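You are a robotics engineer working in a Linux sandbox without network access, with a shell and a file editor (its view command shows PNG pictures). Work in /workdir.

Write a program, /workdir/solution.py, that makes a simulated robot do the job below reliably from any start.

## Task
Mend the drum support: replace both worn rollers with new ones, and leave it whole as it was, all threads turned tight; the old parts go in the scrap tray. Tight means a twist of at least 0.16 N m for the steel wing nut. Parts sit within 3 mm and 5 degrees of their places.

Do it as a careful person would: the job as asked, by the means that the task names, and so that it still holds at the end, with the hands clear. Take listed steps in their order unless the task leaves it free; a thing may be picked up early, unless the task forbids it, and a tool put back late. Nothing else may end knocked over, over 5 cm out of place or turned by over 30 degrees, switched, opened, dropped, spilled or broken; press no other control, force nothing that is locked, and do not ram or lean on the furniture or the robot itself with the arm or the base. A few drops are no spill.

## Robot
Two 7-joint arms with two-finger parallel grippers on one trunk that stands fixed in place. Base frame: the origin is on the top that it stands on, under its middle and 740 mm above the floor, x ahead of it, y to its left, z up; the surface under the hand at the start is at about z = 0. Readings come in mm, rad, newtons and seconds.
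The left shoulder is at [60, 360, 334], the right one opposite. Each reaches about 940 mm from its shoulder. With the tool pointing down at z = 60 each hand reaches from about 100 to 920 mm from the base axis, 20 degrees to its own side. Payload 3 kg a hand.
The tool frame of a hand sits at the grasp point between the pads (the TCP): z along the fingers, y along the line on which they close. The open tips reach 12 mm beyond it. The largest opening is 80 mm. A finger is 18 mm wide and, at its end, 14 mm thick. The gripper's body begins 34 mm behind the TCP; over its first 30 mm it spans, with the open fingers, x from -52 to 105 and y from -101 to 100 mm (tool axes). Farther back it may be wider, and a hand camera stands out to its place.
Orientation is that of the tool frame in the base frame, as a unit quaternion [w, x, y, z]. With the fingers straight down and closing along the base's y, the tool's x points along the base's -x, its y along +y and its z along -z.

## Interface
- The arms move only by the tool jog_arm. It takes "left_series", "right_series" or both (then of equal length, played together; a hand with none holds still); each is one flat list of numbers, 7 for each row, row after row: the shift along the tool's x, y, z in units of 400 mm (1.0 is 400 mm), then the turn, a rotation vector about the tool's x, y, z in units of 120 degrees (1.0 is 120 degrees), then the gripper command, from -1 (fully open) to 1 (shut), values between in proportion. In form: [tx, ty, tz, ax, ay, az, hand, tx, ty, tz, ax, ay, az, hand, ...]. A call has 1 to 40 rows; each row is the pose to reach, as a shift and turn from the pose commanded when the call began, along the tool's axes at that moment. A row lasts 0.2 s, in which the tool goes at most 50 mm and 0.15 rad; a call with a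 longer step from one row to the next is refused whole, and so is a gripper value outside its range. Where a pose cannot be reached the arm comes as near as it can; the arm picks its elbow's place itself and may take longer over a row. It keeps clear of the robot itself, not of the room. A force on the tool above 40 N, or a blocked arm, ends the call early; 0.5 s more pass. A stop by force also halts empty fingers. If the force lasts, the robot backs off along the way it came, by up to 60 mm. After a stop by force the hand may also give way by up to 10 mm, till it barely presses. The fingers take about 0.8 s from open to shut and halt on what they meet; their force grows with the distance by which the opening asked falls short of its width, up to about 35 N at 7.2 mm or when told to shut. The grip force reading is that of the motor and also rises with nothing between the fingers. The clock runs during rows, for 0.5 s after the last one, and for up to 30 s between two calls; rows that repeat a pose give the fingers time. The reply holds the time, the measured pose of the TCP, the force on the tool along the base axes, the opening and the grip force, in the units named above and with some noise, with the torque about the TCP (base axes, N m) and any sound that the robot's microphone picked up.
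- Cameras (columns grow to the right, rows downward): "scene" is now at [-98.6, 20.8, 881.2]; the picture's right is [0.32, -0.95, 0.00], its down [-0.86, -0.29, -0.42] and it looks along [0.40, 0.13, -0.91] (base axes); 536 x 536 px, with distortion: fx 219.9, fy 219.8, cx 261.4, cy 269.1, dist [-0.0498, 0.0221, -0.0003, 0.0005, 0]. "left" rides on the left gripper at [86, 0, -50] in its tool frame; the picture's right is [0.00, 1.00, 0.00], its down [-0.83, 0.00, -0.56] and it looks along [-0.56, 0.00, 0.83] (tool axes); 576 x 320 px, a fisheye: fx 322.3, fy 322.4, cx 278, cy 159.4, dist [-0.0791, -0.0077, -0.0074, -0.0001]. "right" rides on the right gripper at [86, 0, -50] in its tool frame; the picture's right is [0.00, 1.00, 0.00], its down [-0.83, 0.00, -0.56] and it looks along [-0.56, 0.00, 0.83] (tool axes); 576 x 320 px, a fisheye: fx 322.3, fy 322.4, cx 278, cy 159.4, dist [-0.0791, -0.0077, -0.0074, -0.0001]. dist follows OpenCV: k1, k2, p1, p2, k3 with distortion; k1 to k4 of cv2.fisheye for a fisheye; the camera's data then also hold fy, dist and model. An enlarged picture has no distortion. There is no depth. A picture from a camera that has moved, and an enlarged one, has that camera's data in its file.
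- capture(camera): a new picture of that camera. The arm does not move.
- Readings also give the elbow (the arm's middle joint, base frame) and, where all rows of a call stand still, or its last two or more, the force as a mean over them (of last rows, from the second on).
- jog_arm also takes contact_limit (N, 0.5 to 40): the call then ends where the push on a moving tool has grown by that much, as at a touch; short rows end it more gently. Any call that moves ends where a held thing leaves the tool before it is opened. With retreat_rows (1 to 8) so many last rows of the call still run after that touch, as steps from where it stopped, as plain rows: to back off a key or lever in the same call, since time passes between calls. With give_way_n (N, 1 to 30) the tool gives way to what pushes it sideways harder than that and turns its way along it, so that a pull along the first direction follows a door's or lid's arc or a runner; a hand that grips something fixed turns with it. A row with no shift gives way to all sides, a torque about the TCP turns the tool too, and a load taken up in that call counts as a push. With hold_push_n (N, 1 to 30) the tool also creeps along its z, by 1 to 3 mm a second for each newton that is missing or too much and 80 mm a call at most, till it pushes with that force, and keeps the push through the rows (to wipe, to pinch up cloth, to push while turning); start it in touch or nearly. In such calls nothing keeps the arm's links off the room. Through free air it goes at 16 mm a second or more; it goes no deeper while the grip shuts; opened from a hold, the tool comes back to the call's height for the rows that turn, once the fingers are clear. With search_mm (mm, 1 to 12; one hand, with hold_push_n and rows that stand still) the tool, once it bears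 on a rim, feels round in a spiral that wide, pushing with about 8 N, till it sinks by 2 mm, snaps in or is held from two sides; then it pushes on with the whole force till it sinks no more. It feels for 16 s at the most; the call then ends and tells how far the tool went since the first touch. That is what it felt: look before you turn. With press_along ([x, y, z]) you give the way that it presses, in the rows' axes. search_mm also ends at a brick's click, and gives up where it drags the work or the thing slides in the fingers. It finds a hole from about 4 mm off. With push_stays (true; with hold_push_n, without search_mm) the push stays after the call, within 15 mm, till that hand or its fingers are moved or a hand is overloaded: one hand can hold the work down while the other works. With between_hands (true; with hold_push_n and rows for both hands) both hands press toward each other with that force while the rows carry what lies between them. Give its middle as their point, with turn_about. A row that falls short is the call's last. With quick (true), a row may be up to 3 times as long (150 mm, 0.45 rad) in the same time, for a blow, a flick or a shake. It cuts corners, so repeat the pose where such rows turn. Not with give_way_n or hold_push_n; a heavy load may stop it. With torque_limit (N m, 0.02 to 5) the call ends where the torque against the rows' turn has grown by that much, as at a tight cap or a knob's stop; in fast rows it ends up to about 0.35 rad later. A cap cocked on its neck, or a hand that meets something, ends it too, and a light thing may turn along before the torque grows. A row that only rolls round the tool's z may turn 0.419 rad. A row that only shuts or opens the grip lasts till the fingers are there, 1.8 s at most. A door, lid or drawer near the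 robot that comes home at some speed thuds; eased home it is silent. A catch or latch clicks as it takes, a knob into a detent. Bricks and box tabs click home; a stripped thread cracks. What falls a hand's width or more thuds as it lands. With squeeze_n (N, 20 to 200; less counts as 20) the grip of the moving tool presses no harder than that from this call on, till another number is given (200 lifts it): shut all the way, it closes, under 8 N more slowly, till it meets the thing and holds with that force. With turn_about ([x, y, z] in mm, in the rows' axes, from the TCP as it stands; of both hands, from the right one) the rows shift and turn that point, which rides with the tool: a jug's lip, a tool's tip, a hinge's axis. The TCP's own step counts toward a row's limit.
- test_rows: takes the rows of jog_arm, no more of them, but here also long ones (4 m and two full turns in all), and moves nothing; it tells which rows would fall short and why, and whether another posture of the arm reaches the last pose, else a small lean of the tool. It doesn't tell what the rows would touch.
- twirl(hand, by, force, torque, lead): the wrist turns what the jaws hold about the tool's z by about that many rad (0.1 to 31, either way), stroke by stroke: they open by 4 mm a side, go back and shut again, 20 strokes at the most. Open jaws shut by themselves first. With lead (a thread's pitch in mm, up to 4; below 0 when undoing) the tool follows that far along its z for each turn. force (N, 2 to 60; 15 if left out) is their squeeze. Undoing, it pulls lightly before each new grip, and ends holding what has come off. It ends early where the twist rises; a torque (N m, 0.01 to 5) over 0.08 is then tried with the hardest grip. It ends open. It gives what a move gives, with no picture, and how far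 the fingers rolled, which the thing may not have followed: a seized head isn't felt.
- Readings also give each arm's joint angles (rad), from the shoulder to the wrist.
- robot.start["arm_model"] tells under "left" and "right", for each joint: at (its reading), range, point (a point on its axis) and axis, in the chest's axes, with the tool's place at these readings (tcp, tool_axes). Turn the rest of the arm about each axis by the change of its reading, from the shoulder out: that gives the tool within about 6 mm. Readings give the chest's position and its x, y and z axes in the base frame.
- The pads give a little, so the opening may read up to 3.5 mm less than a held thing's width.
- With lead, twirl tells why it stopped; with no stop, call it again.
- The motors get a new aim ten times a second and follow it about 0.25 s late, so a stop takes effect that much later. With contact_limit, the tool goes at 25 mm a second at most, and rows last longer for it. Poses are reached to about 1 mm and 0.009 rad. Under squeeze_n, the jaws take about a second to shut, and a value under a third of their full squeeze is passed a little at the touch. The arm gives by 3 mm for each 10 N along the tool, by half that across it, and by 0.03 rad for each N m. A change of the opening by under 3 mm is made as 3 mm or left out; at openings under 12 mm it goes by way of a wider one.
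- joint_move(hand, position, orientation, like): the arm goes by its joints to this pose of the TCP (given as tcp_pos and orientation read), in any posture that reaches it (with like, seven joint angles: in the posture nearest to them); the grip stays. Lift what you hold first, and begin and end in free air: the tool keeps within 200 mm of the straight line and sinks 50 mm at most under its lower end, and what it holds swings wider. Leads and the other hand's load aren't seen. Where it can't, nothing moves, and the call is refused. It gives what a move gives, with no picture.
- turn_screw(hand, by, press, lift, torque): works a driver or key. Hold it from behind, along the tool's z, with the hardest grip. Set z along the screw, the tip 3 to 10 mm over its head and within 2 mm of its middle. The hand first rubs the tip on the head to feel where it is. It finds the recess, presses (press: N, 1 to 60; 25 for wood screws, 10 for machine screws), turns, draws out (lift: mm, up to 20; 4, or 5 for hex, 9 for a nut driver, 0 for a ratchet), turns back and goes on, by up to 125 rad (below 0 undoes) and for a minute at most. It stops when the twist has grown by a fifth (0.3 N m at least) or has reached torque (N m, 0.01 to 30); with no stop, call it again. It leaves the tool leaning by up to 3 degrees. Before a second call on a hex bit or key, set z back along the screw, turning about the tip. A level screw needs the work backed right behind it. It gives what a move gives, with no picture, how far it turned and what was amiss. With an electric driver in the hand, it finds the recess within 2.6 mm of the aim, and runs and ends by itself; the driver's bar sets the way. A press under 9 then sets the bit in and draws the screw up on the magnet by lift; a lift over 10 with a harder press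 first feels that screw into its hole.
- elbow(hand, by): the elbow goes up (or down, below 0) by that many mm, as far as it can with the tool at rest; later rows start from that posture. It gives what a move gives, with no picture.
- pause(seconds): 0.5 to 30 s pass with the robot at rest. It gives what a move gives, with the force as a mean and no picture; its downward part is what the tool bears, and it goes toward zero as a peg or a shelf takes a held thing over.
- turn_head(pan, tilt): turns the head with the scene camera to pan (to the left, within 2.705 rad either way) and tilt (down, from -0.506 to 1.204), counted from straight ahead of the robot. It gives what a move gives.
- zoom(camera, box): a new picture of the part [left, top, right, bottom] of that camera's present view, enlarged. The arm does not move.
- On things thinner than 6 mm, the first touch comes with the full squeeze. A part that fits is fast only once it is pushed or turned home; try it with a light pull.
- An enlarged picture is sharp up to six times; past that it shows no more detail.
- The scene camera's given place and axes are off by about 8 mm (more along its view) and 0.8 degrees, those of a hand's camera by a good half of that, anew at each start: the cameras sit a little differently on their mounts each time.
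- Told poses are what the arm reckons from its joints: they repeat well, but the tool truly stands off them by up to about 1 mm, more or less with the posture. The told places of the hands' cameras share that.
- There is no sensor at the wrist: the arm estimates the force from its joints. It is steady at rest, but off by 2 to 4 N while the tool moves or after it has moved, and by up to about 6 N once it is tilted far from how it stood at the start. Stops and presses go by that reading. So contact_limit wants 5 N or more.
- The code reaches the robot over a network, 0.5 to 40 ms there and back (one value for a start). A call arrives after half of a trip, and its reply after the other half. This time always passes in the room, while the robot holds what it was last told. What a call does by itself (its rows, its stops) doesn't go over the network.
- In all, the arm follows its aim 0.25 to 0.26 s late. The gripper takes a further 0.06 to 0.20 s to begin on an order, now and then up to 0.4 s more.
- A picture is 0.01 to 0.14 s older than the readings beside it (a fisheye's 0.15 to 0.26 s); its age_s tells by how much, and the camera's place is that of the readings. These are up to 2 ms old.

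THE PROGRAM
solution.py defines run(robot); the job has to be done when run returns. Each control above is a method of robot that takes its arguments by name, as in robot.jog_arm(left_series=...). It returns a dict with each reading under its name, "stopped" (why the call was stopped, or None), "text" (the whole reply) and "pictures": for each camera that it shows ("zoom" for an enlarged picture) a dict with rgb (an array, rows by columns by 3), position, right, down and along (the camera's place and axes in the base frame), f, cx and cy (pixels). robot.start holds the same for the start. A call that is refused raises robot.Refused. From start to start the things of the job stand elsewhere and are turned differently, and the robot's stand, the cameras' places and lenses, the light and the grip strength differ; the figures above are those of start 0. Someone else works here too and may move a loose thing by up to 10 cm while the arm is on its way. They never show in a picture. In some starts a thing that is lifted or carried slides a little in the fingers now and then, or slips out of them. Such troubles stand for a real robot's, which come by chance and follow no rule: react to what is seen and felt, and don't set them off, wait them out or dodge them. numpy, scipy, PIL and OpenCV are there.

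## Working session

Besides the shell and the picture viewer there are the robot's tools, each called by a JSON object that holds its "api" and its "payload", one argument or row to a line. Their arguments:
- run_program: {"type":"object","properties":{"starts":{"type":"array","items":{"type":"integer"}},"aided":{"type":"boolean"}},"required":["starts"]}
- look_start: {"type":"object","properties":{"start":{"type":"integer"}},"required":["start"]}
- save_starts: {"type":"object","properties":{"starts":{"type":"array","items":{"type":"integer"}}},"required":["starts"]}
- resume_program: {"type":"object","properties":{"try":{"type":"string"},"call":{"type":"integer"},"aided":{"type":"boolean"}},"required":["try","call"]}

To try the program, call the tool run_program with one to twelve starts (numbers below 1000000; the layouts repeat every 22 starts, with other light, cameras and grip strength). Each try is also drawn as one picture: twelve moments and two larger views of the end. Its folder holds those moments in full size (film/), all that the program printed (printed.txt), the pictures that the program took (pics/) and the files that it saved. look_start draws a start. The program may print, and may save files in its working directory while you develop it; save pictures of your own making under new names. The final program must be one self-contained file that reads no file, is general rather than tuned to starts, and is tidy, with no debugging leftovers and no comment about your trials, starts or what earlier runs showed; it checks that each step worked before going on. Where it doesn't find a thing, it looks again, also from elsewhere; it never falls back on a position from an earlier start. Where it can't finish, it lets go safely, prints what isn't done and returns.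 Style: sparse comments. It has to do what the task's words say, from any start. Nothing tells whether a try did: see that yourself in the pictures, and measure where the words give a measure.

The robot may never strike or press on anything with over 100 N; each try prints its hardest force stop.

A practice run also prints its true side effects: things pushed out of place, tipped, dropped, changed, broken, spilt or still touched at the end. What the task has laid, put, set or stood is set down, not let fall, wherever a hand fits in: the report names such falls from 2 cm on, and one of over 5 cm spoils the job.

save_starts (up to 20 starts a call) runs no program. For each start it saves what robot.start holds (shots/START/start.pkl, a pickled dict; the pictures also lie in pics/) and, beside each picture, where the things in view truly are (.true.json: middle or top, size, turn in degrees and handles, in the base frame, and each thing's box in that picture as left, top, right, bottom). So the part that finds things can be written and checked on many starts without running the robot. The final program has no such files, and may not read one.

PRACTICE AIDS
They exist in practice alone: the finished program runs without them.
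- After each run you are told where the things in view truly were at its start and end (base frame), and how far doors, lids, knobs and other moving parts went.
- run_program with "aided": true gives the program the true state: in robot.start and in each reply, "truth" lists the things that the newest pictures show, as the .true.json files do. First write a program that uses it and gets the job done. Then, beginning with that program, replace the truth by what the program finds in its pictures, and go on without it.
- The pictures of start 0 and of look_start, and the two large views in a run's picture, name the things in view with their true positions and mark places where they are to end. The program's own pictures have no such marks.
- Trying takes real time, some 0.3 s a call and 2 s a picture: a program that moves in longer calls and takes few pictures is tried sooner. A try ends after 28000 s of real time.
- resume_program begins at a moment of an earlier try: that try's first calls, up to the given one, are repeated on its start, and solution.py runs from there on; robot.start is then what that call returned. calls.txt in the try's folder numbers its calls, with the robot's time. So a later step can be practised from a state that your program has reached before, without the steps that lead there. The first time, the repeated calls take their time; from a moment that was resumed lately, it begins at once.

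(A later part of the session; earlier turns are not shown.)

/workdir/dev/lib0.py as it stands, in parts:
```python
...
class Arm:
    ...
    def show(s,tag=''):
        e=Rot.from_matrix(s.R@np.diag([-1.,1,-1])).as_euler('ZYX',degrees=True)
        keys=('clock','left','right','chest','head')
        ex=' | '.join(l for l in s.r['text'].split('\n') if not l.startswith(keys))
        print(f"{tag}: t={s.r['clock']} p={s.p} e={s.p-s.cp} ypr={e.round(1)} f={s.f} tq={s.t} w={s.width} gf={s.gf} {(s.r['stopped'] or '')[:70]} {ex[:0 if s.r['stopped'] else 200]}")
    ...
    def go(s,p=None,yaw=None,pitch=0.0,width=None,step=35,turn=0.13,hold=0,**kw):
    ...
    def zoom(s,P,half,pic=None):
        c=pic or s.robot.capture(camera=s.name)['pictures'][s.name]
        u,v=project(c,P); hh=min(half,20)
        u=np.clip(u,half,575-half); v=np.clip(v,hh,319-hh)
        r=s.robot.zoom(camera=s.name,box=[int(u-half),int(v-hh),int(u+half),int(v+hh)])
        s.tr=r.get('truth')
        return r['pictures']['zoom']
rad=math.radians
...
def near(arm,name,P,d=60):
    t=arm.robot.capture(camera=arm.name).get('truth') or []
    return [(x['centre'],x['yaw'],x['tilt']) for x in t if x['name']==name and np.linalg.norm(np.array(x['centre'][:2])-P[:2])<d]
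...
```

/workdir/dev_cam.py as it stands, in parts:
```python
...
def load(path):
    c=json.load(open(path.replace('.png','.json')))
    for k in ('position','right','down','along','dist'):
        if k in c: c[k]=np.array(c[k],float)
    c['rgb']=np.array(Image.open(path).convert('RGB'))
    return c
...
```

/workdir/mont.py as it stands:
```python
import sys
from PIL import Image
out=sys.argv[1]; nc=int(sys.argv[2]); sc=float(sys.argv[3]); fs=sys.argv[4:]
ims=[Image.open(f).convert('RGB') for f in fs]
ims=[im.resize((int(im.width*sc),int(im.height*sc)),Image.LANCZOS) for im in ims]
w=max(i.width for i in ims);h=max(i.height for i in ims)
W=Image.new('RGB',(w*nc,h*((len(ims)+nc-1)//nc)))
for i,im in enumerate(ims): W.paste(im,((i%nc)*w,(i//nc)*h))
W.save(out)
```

View /workdir/pics/tv1.png

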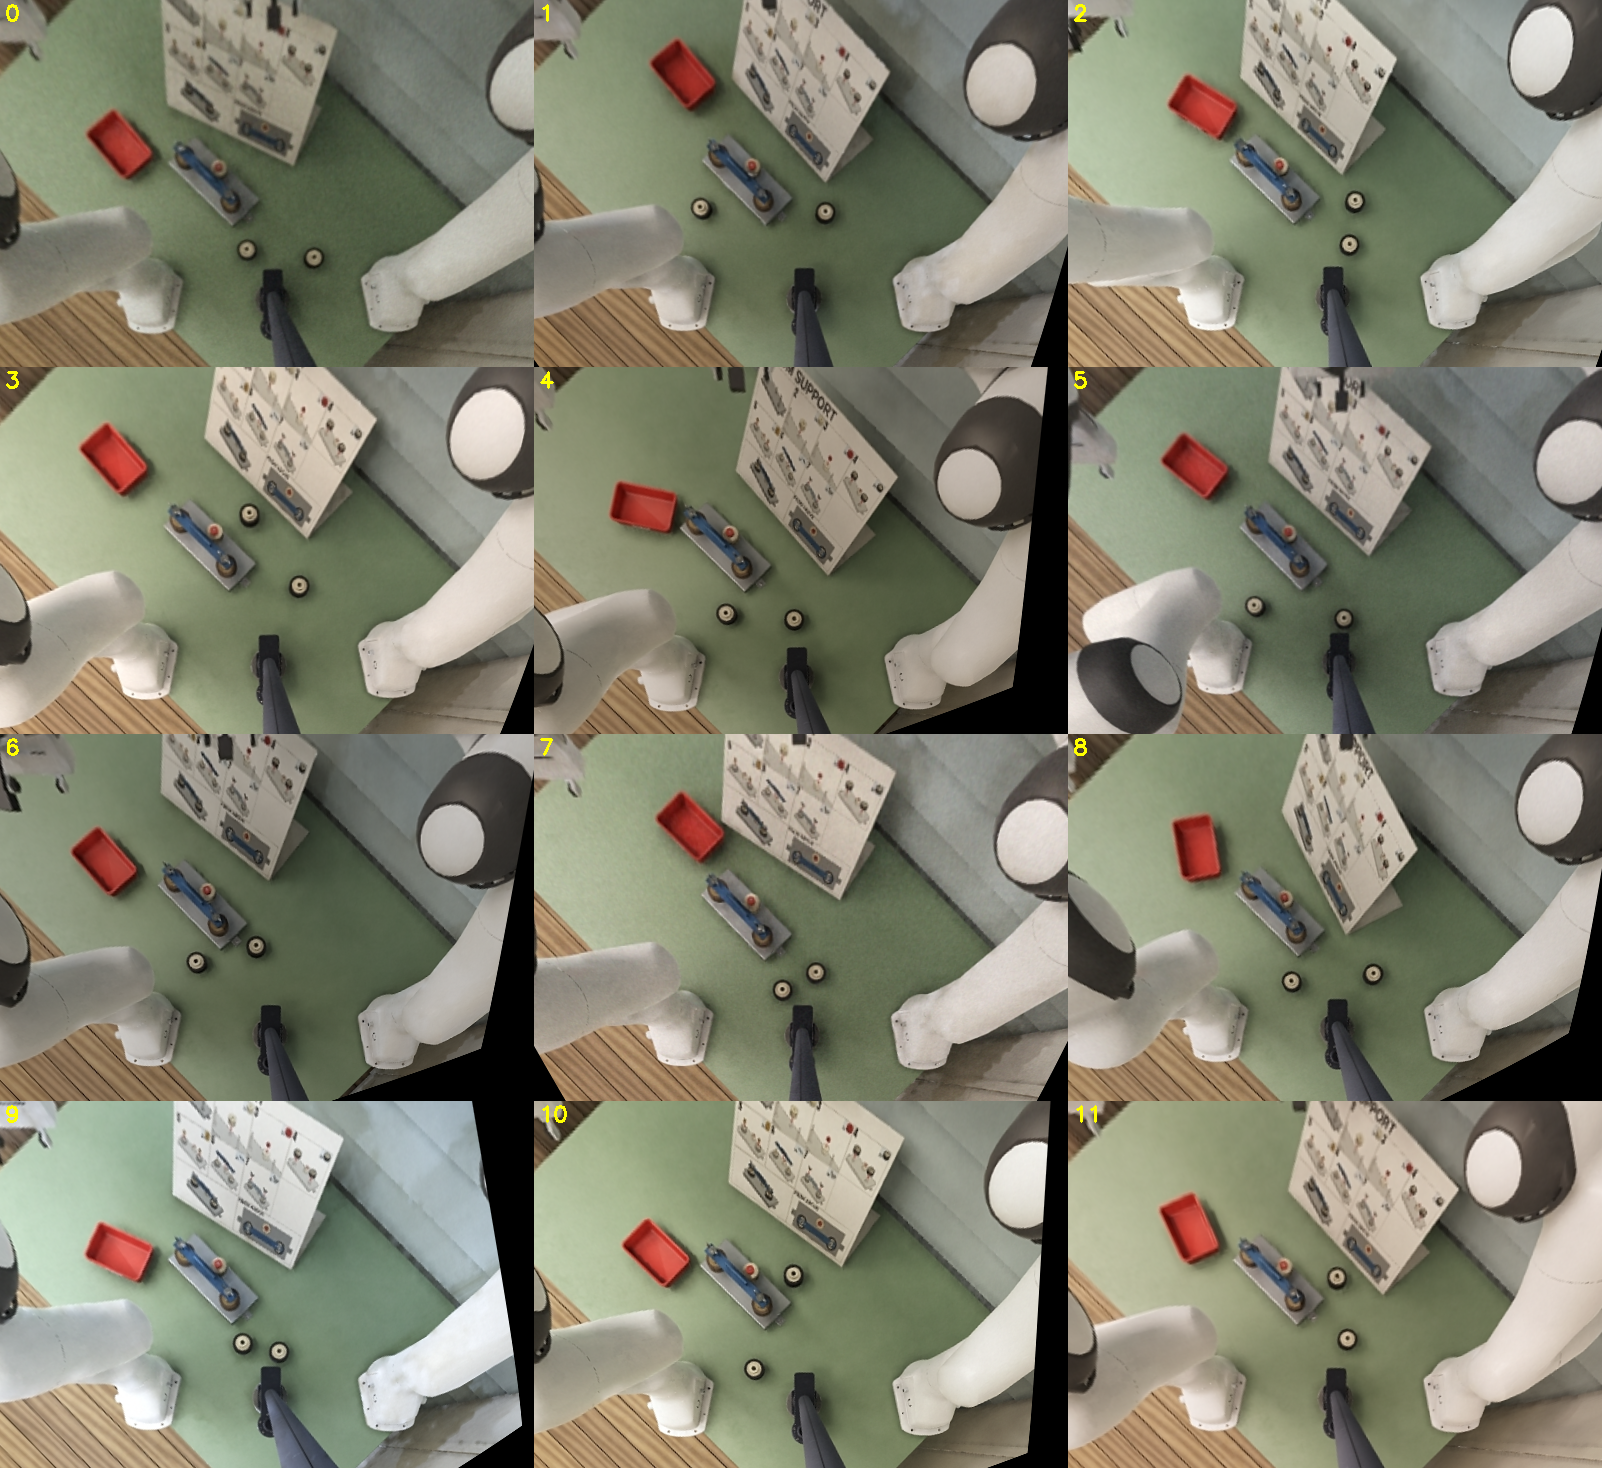

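View /workdir/pics/tv2.png

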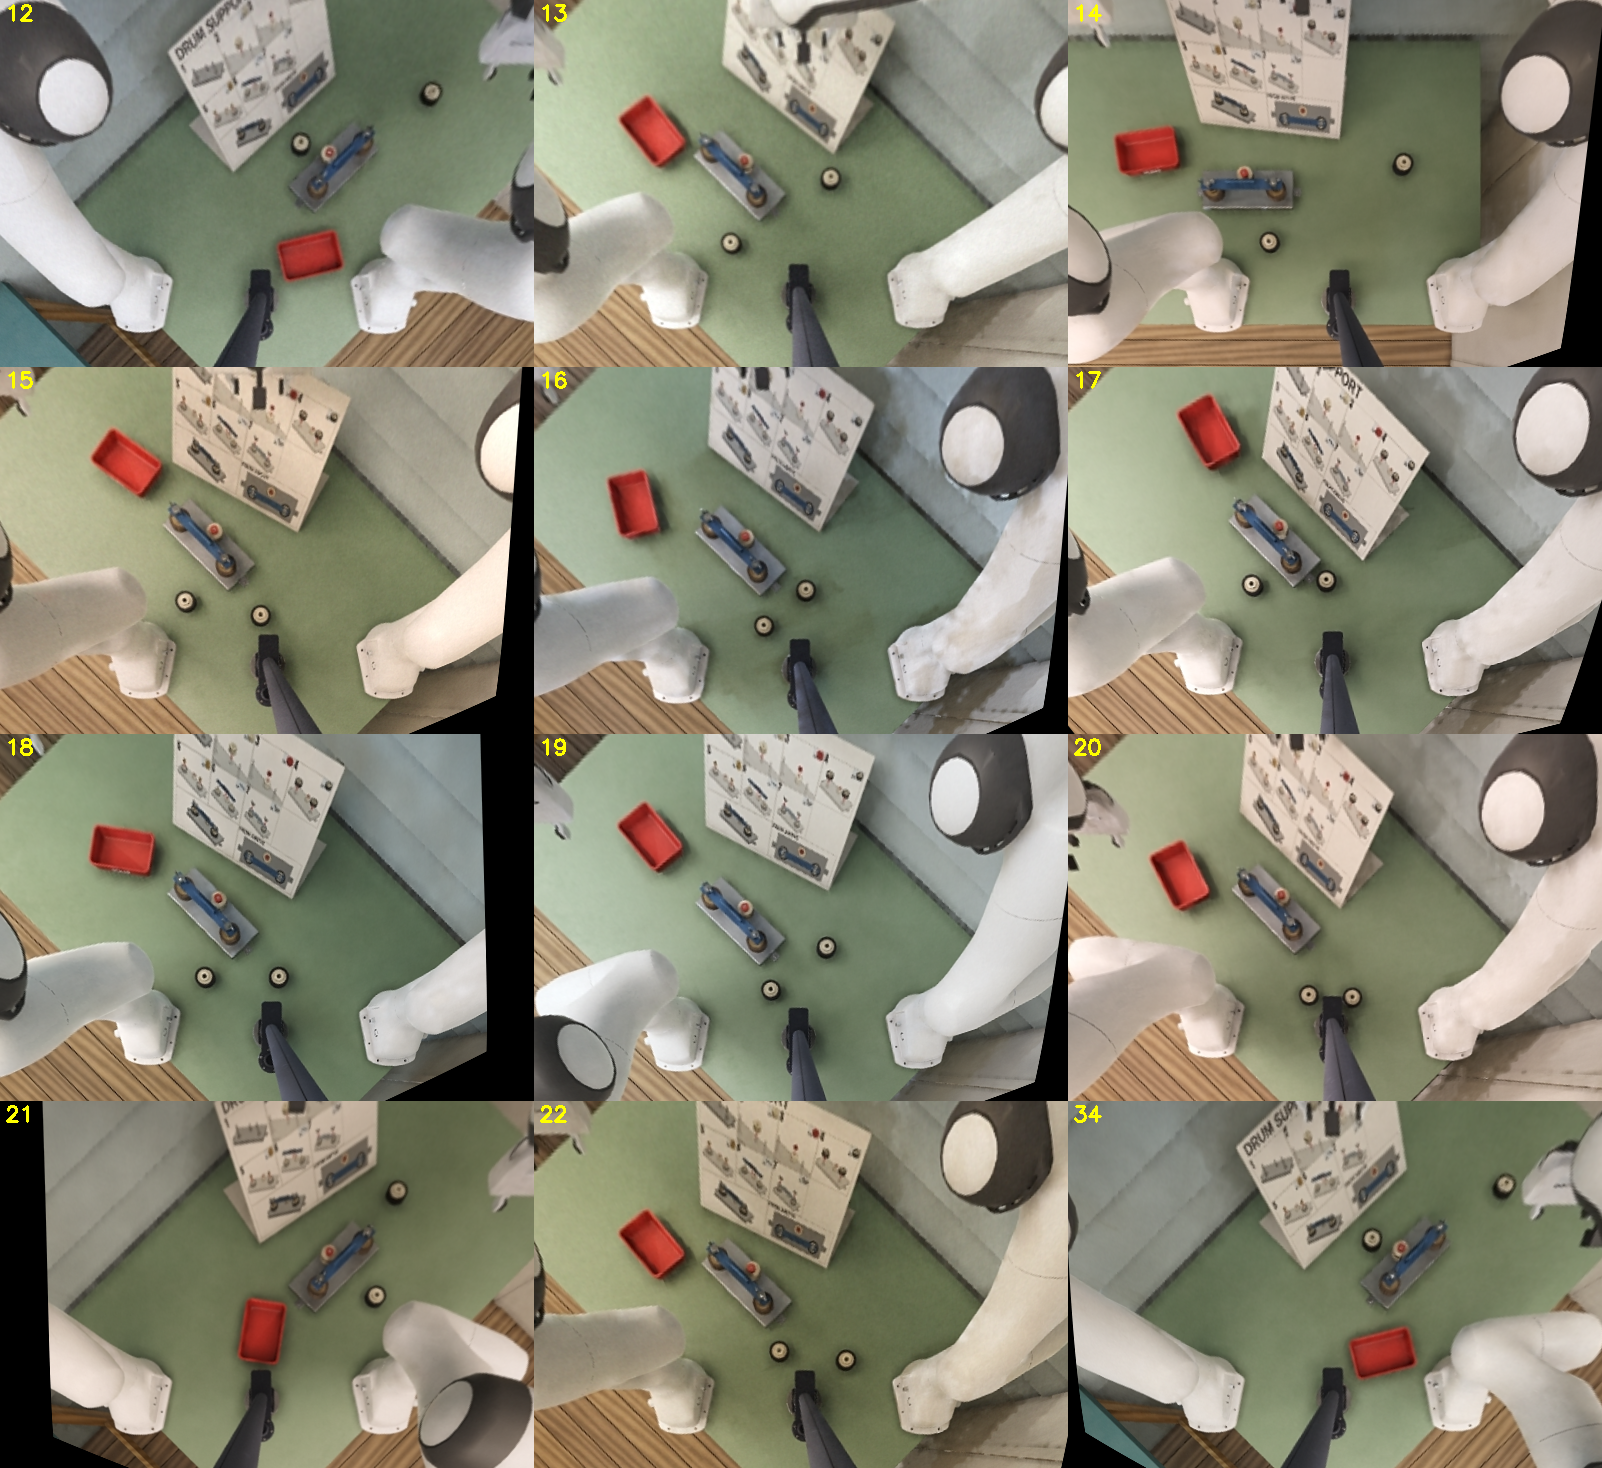

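```bash
cd /workdir; for r in 004 006 007 010 011 012; do echo $r; ls runs/${r}_start0/pics | grep png | tr '\n' ' '; echo; done; python mont.py pics/m1.png 3 1 $(ls runs/010_start0/pics/*zoom.png)
```

```text
004
000_left.png 000_right.png 000_scene.png 005_left.png 006_zoom.png 009_left.png 010_zoom.png 014_left.png 015_zoom.png 018_left.png 019_zoom.png 023_left.png 024_zoom.png 
006
000_left.png 000_right.png 000_scene.png 006_left.png 007_zoom.png 015_left.png 018_left.png 035_left.png 052_left.png 069_left.png 086_left.png 087_left.png 088_zoom.png 
007
000_left.png 000_right.png 000_scene.png 006_left.png 008_left.png 011_left.png 013_left.png 015_left.png 017_left.png 019_left.png 022_left.png 024_left.png 026_left.png 028_left.png 031_left.png 033_left.png 035_left.png 037_left.png 039_left.png 042_left.png 044_left.png 046_left.png 048_left.png 050_left.png 053_left.png 055_left.png 057_left.png 059_left.png 063_left.png 203_left.png 205_left.png 206_zoom.png 207_left.png 
010
000_left.png 000_right.png 000_scene.png 094_left.png 096_left.png 106_left.png 109_left.png 111_left.png 118_left.png 204_left.png 206_left.png 216_left.png 218_left.png 220_left.png 227_left.png 229_left.png 230_zoom.png 232_left.png 233_zoom.png 238_left.png 239_left.png 240_zoom.png 247_left.png 249_left.png 250_zoom.png 256_left.png 257_left.png 258_zoom.png 264_left.png 270_left.png 271_left.png 272_zoom.png 278_left.png 280_left.png 281_zoom.png 284_left.png 285_zoom.png 
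011
344_left.png 345_zoom.png 350_left.png 351_zoom.png 353_left.png 354_left.png 355_zoom.png 
012
302_left.png 308_left.png 313_left.png 318_left.png 330_left.png 342_left.png 347_left.png 353_left.png 358_left.png 371_left.png 376_left.png 381_left.png 386_left.png 390_left.png 398_left.png 410_left.png 415_left.png 423_left.png 431_left.png 491_left.png 500_left.png 508_left.png 515_left.png 
```

View /workdir/pics/m1.png

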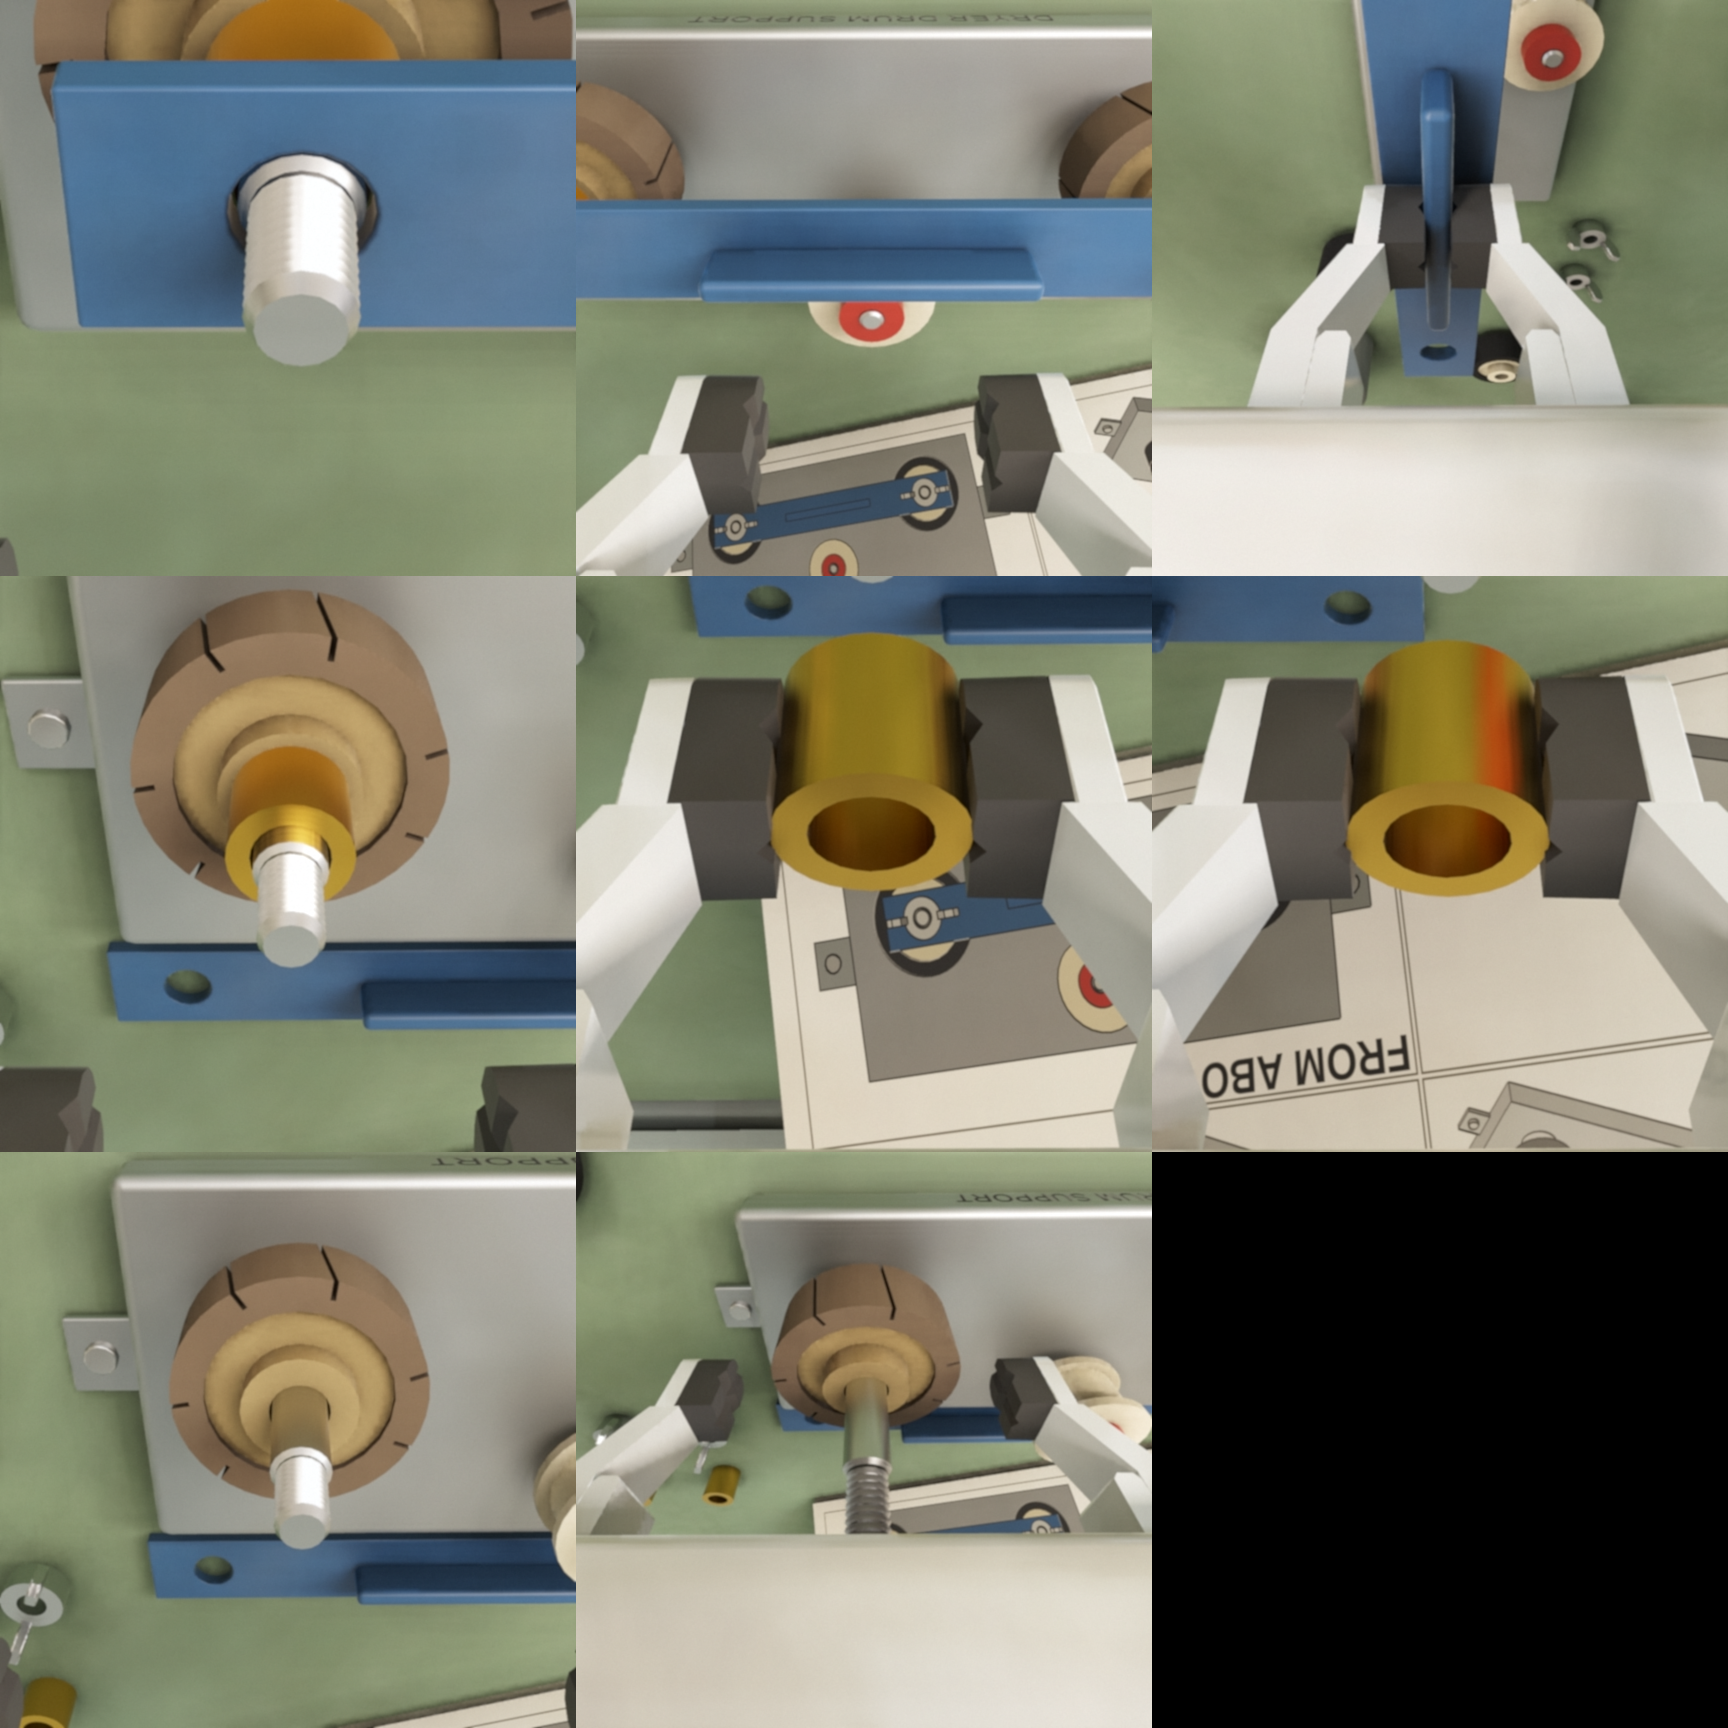

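```bash
cd /workdir; python mont.py pics/m1.png 3 1 runs/011_start0/pics/*zoom.png runs/004_start0/pics/*zoom.png runs/007_start0/pics/206_zoom.png; python mont.py pics/m2.png 3 1 runs/012_start0/pics/{302,318,358,371,376,390,398,410,415,423,431,515}_left.png; cat runs/012_start0/printed.txt | cut -c1-220
```

```text
spacer sleeve off [ 2.47 -2.47] z 110.4 e [ 2.8 -3.1] f [-0.3 -0.9  1.6] [([282.0, 114.0, 106.0], -135.0, 1)]
spacer sleeve off [1.77 1.77] z 109.2 e [2.1 1.1] f [ 0.3 -0.5 -1.6] [([281.0, 118.0, 105.0], -135.0, 1)]
spacer sleeve off [ 1.06 -1.06] z 71.8 e [ 0.9 -0.7] f [-1.  -1.5  1.3] [([280.0, 116.0, 67.0], -135.0, 1)]
spacer sleeve off [0. 0.] z 71.4 e [ 0.5 -0.3] f [-0.3 -0.2  1.2] [([279.0, 117.0, 67.0], -135.0, 0)]
spacer sleeve off [0. 0.] z 72.9 e [-0.3  0.6] f [-0.1 -0.4  1.1] [([407.0, 244.0, 67.0], -135.0, 0)]
tie bar off [ 2.47 -2.47] z 94.1 e [-0.2  0.9] f [ 1.4 -1.1  1.8] []
tie bar off [1.77 1.77] z 93.7 e [-0.6  4.7] f [-0.3  0.4  0.7] []
tie bar off [ 1.06 -1.06] z 93.8 e [-1.4  3. ] f [0.4 0.  0.9] []
tie bar off [0. 0.] z 94.2 e [-2.3  3.3] f [-0.2  0.   0.6] []
steel wing nut off [ 1.41 -1.41] z 110.7 e [-0.9  1.7] f [-1.8 -0.8  7.1] [([280.0, 122.0, 108.0], -135.0, 1)]
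steel wing nut off [1.06 1.06] z 110.6 e [0.4 0.8] f [ 1.8 -1.1  0.2] [([282.0, 121.0, 108.0], -135.0, 0)]
steel wing nut off [ 0.71 -0.71] z 110.4 e [ 1.  -0.7] f [ 0.1 -0.3  0.2] [([282.0, 120.0, 108.0], -135.0, 0)]
steel wing nut off [0. 0.] z 110.3 e [-0.1  0.1] f [ 0.  -0.1 -0.6] [([281.0, 121.0, 108.0], -135.0, 1)]
0 z 110.2 fz 5.1 tz -0.17 yaw -112 w 19.5 [([278.0, 112.0, 108.0], 45.0, 1)] 
1 z 109.1 fz 1.0 tz -0.08 yaw 63 w 0.0 [] stopped in row 2 (left hand): the force on the tool passed its limit at 40 N (the readings
steel wing nut off [0. 0.] z 109.6 e [0.4 0. ] f [ 0.1 -0.9 -0.4] [([406.0, 243.0, 107.0], 178.0, 0)]
0 z 109.0 fz -1.5 tz -0.06 yaw -160 w 19.7 [([407.0, 243.0, 106.0], -2.0, 0)] 
1 z 108.2 fz 0.1 tz -0.11 yaw -160 w 19.4 [([407.0, 244.0, 101.0], 178.0, 0)] 
2 z 107.5 fz 0.8 tz 0.07 yaw -160 w 19.4 [([407.0, 244.0, 100.0], -2.0, 0)] 
10 z 102.4 fz 1.0 tz -0.13 yaw -160 w 19.4 [([407.0, 244.0, 94.0], -1.0, 0)] 
11 z 101.6 fz 1.1 tz -0.15 yaw -160 w 19.4 [([407.0, 244.0, 93.0], 179.0, 0)] 
12 z 100.5 fz 0.6 tz 0.06 yaw -160 w 19.4 [([407.0, 244.0, 92.0], 0.0, 0)] 
13 z 100.4 fz 1.1 tz 0.07 yaw -44 w 20.8 [([407.0, 244.0, 92.0], -2.0, 0)] stopped in row 9 (left hand): the torque grew by the amount asked; the commanded pose is n
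```

View /workdir/pics/m1.png

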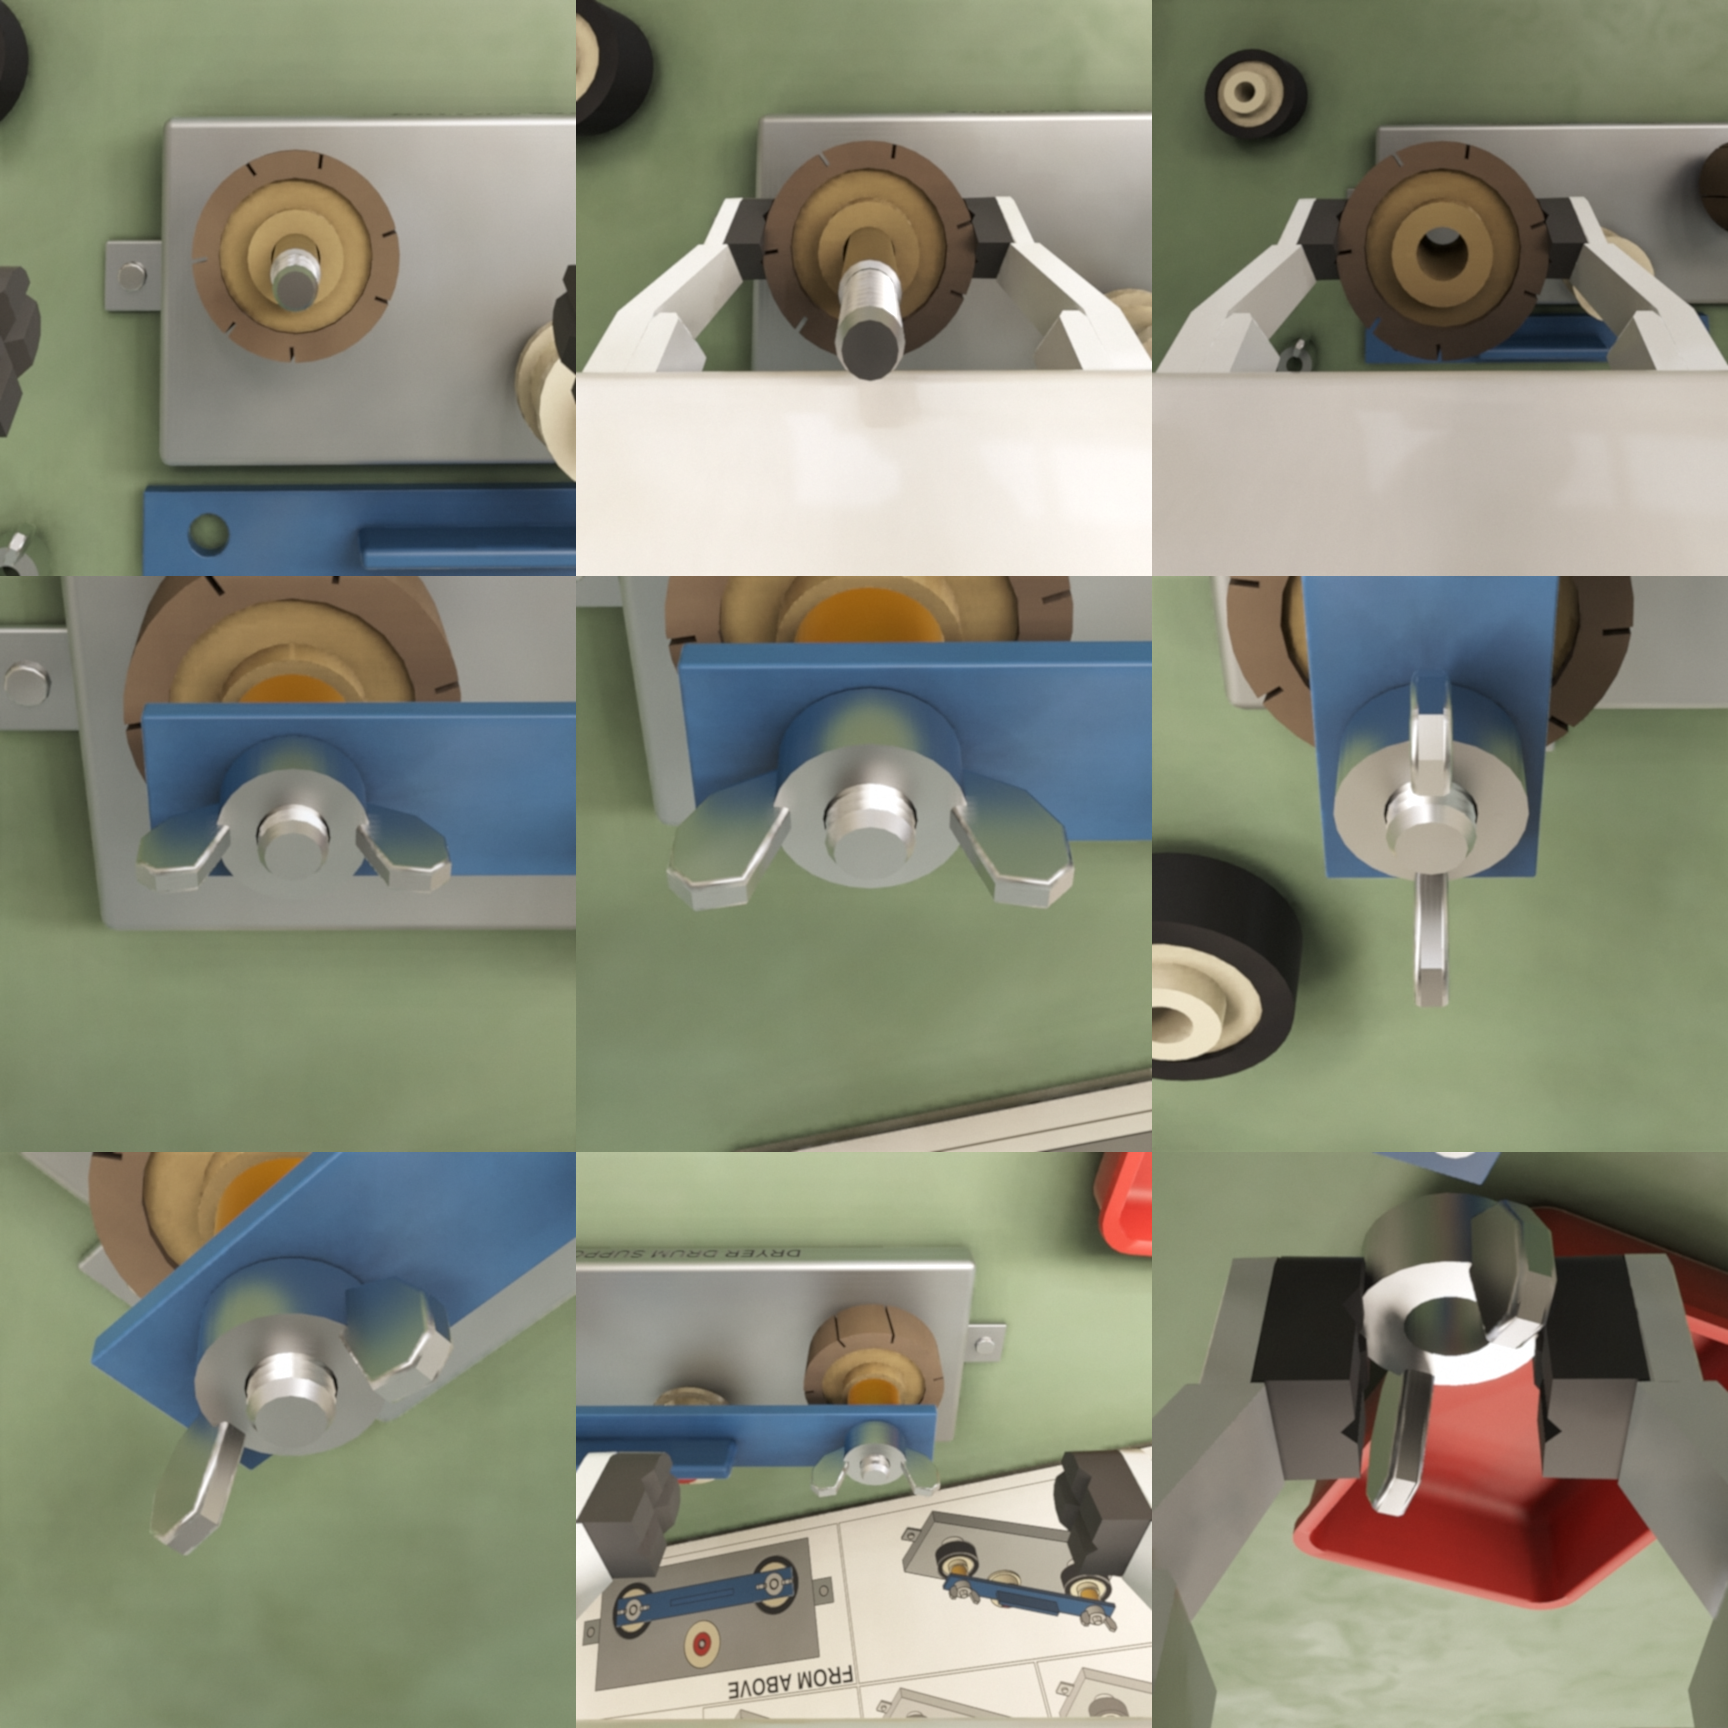

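View /workdir/pics/m2.png

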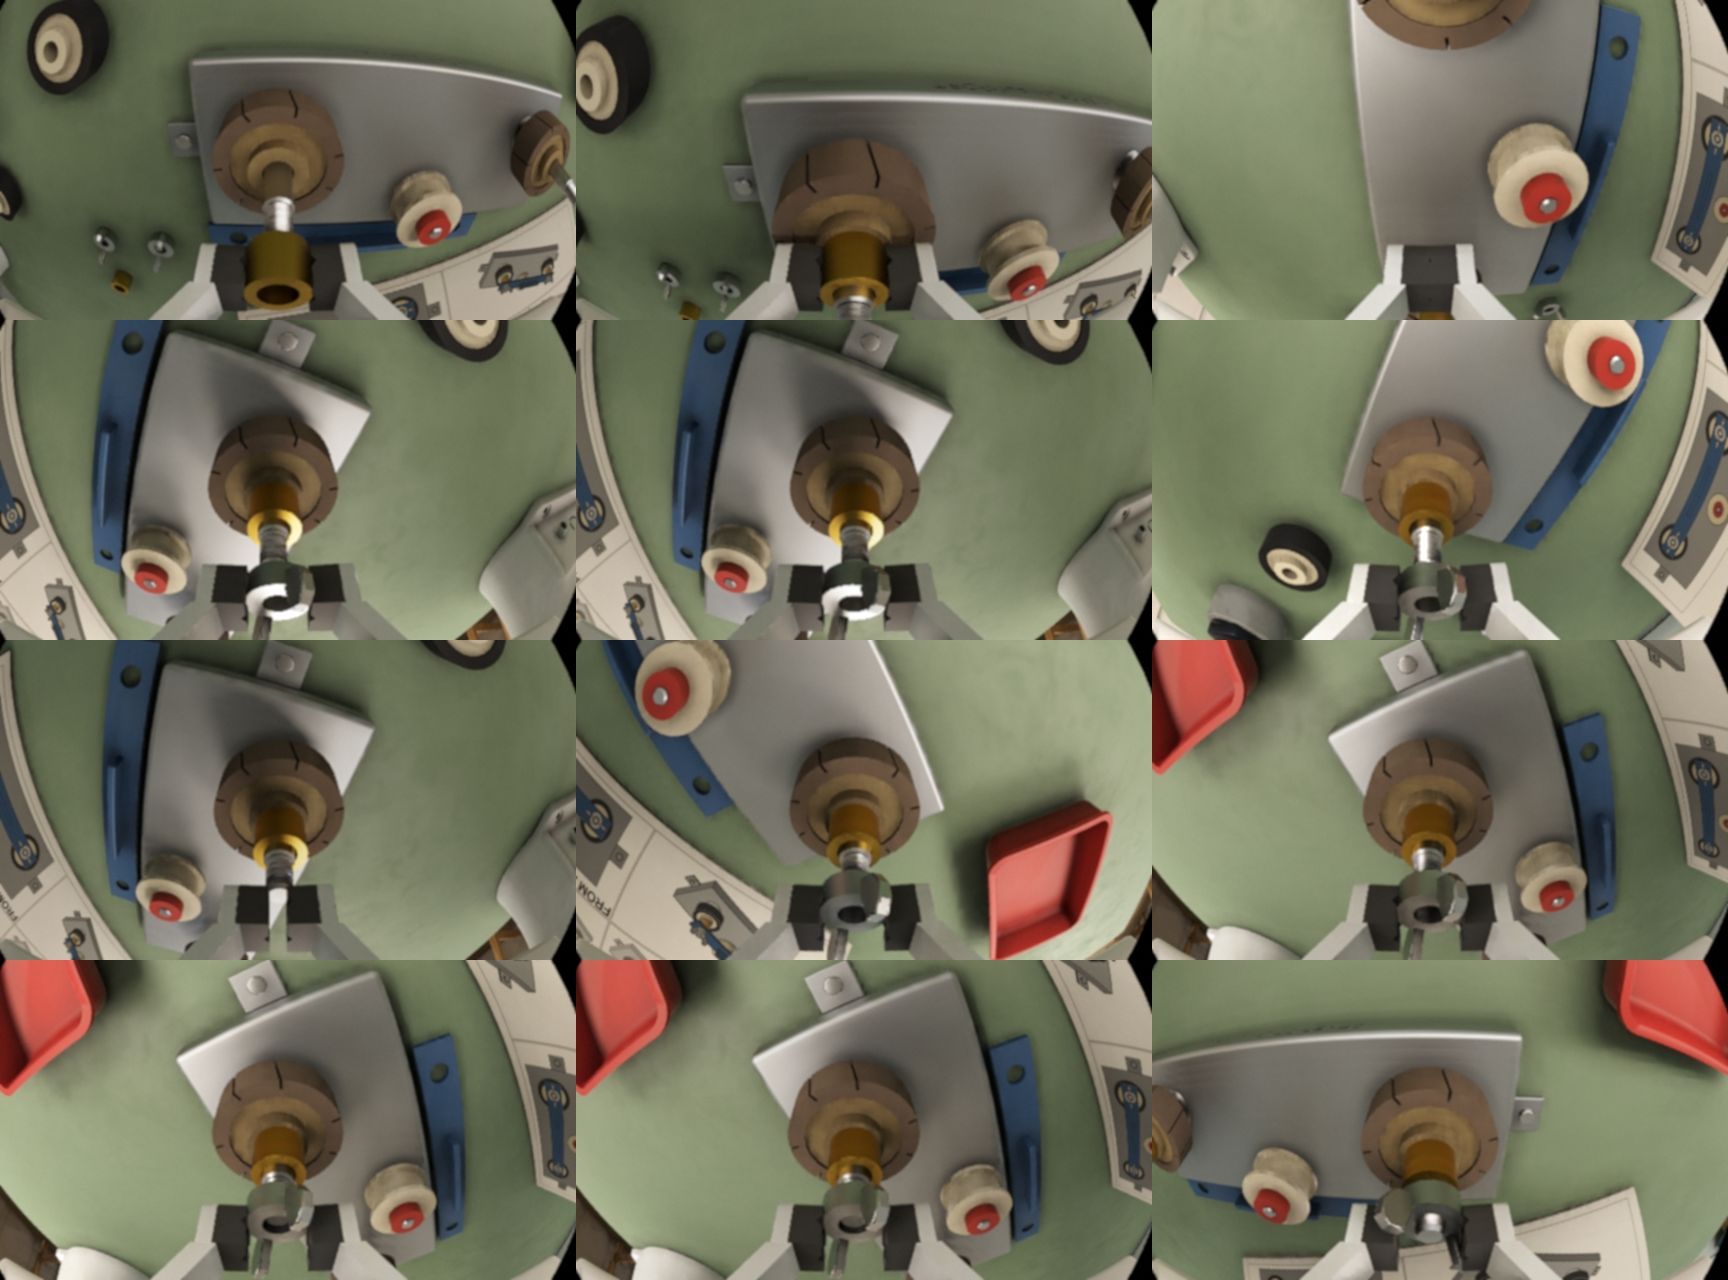

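```bash
cd /workdir; sed -n 226,262p runs/010_start0/calls.txt | cut -c1-150; python - <<'EOF'
import pickle,numpy as np
st=pickle.load(open('shots/0/start.pkl','rb'))
for h in ('left','right'):
    m=st['arm_model'][h]
    for k,v in m.items(): print(h,k,v)
EOF
```

```text
226 270.8 s jog_arm
227 272.6 s jog_arm
228 273.8 s jog_arm
229 275.1 s jog_arm
230 275.1 s capture
231 277.6 s jog_arm
232 279.1 s jog_arm
233 280.8 s jog_arm
234 282.9 s jog_arm
235 282.9 s capture
236 282.9 s capture
237 282.9 s zoom
238 285.6 s jog_arm
239 286.9 s jog_arm
240 288.8 s jog_arm
241 290.0 s jog_arm
242 291.3 s jog_arm
243 291.3 s capture
244 293.2 s jog_arm
245 293.2 s capture
246 293.3 s zoom
247 294.2 s jog_arm
248 297.6 s jog_arm
249 297.6 s capture
250 297.6 s zoom
251 298.8 s jog_arm
252 301.9 s jog_arm
253 302.8 s jog_arm
254 306.1 s jog_arm
255 307.2 s jog_arm
left at [-0.36076, -0.40945, 0.00541, 2.50961, 0.00122, 1.04214, -0.35605]
left range [[-2.86234, 2.86234], [-1.72788, 1.72788], [-2.86234, 2.86234], [0.10472, 3.03687], [-2.86234, 2.86234], [-0.57596, 3.12414], [-3.64774, 2.07694]]
left point [[60.0, 360.0, 0.0], [60.0, 360.0, 0.0], [-57.7, 315.6, 289.9], [13.2, 341.9, 322.8], [362.9, 472.1, 200.1], [362.9, 472.1, 200.1], [445.3, 502.9, 93.0]]
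left axis [[0.0, 0.0, -1.0], [-0.3529, 0.9356, 0.0], [0.3726, 0.1405, -0.9173], [-0.3483, 0.9374, 0.0022], [-0.8088, -0.3016, 0.5049], [-0.3488, 0.9372, 0.0011], [0.0009, -0.0009, 1.0]]
left slides [False, False, False, False, False, False, False]
left tcp [445.2, 502.9, -7.0]
left tool_axes [[-1.0, -0.0002, 0.0009], [-0.0002, 1.0, 0.0009], [-0.0009, 0.0009, -1.0]]
right at [0.57386, 0.1761, 0.08133, 1.90206, -0.01571, 1.0636, 0.65869]
right range [[-2.86234, 2.86234], [-1.72788, 1.72788], [-2.86234, 2.86234], [0.10472, 3.03687], [-2.86234, 2.86234], [-0.57596, 3.12414], [-3.64774, 2.07694]]
right point [[60.0, -360.0, 0.0], [60.0, -360.0, 0.0], [106.5, -329.9, 311.1], [170.8, -280.4, 296.7], [468.1, -50.5, 182.5], [468.1, -50.5, 182.5], [537.5, 3.7, 75.6]]
right axis [[0.0, 0.0, 1.0], [-0.5429, 0.8398, 0.0], [0.1471, 0.0951, 0.9845], [-0.6083, 0.7936, 0.0142], [0.6897, 0.5374, -0.4853], [-0.6144, 0.789, 0.0004], [0.0002, 0.0007, -1.0]]
right slides [False, False, False, False, False, False, False]
right tcp [537.5, 3.7, -24.4]
right tool_axes [[-1.0, -0.0029, -0.0002], [-0.0029, 1.0, 0.0007], [0.0002, 0.0007, -1.0]]
```

```bash
cd /workdir; cat > dev/e9.py <<'EOF'
def run(robot):
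    L=Arm(robot,'left'); R=Arm(robot,'right')
    def pick(P,z,yaw,w):
        L.go(P+140*Z,yaw,width=w); L.go(P+(z+15)*Z); L.go(P+z*Z,step=8); L.go(width=0); L.go(P+140*Z)
    def search(P,ztop,offs,name,pit=0.0,mm=5,push=8):
        for o in offs:
            Q=P+o
            L.go(Q+(ztop+14)*Z,pitch=pit); L.go(Q+(ztop+5)*Z,pitch=pit,step=4); L.go(Q+(ztop-6)*Z,pitch=pit,step=2,contact_limit=5)
            print(name,'off',o[:2],'touch z',L.p[2],'e',(L.p-P)[:2],'f',L.f,near(L,name,L.p))
            t=L.r['clock']
            r=L.go(pitch=pit,hold=2,hold_push_n=push,search_mm=mm,press_along=[float(v) for v in L.cR.T@-Z])
            keys=('clock','left','right','chest','head')
            print('   ->',round(r['clock']-t,1),'s z',L.p[2],'e',(L.p-P)[:2],'f',L.f,'w',L.width,near(L,name,L.p),r['stopped'],'|',' | '.join(l for l in r['text'].split('\n') if not l.startswith(keys))[:400])
            if o is not offs[-1]: L.go(L.cp*[1,1,0]+(ztop+14)*Z,pitch=pit,step=6)
    yaw=rad(-45); pit=rad(-40); h=np.array([math.cos(yaw),math.sin(yaw),0])
    L.go(A+150*Z,yaw,pit,width=80); L.go(A+2*h+75*Z,yaw,pit); L.go(A+2*h+51*Z,yaw,pit,step=3,contact_limit=6); L.go(pitch=pit,width=0); L.go(A+2*h+140*Z,yaw,pit,step=8)
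    search(A+2*h,96.7+23,[3*N,-3*N,3*U,2*N+2*U],'worn roller',pit)
    L.go(A+2*h+51*Z,yaw,pit,step=3,contact_limit=6); L.show('seated'); L.go(pitch=pit,width=80); L.go(A+2*h+140*Z,yaw,pit); L.go(A+140*Z,yaw)
    pick(np.array([330.2,-80.4,0]),15,rad(-45),45)
    search(A,111,[3.5*N,-3*N,3*U],'spacer sleeve'); L.go(L.cp*[1,1,0]+70*Z,step=3,contact_limit=6); L.go(width=45); L.go(A+140*Z)
    pick(np.array([289.5,-120,0]),15,rad(-45),45)
    search(B,111,[1*N],'spacer sleeve'); L.go(L.cp*[1,1,0]+70*Z,step=3,contact_limit=6); L.go(width=45); L.go(B+140*Z)
    pick(np.array([392.4,88.4,0]),24,rad(-135),30); L.show('bar'); L.zoom(L.p,170)
    search(M,120.7,[0*N,3*N,3*U],'tie bar'); L.go(L.cp*[1,1,0]+96*Z,step=3,contact_limit=6); L.show('bar seated');L.go(width=30); L.go(M+140*Z)
    for P,Q,offs in ((A,np.array([290.8,-30.1,0]),[2*N,1.5*U,-1*N,-3*U]),(B,np.array([249.7,-70.3,0]),[3*N,0*U])):
        pick(Q,14.5,rad(-45),45); y1=rad(67.5)
        L.go(P+140*Z,y1)
        search(P,111,offs,'steel wing nut',mm=4)
        L.go(width=56); L.go(P+140*Z); print(near(L,'steel wing nut',L.p))
EOF
cat dev/lib0.py dev/e9.py > solution.py
```

```text
(no output)
```

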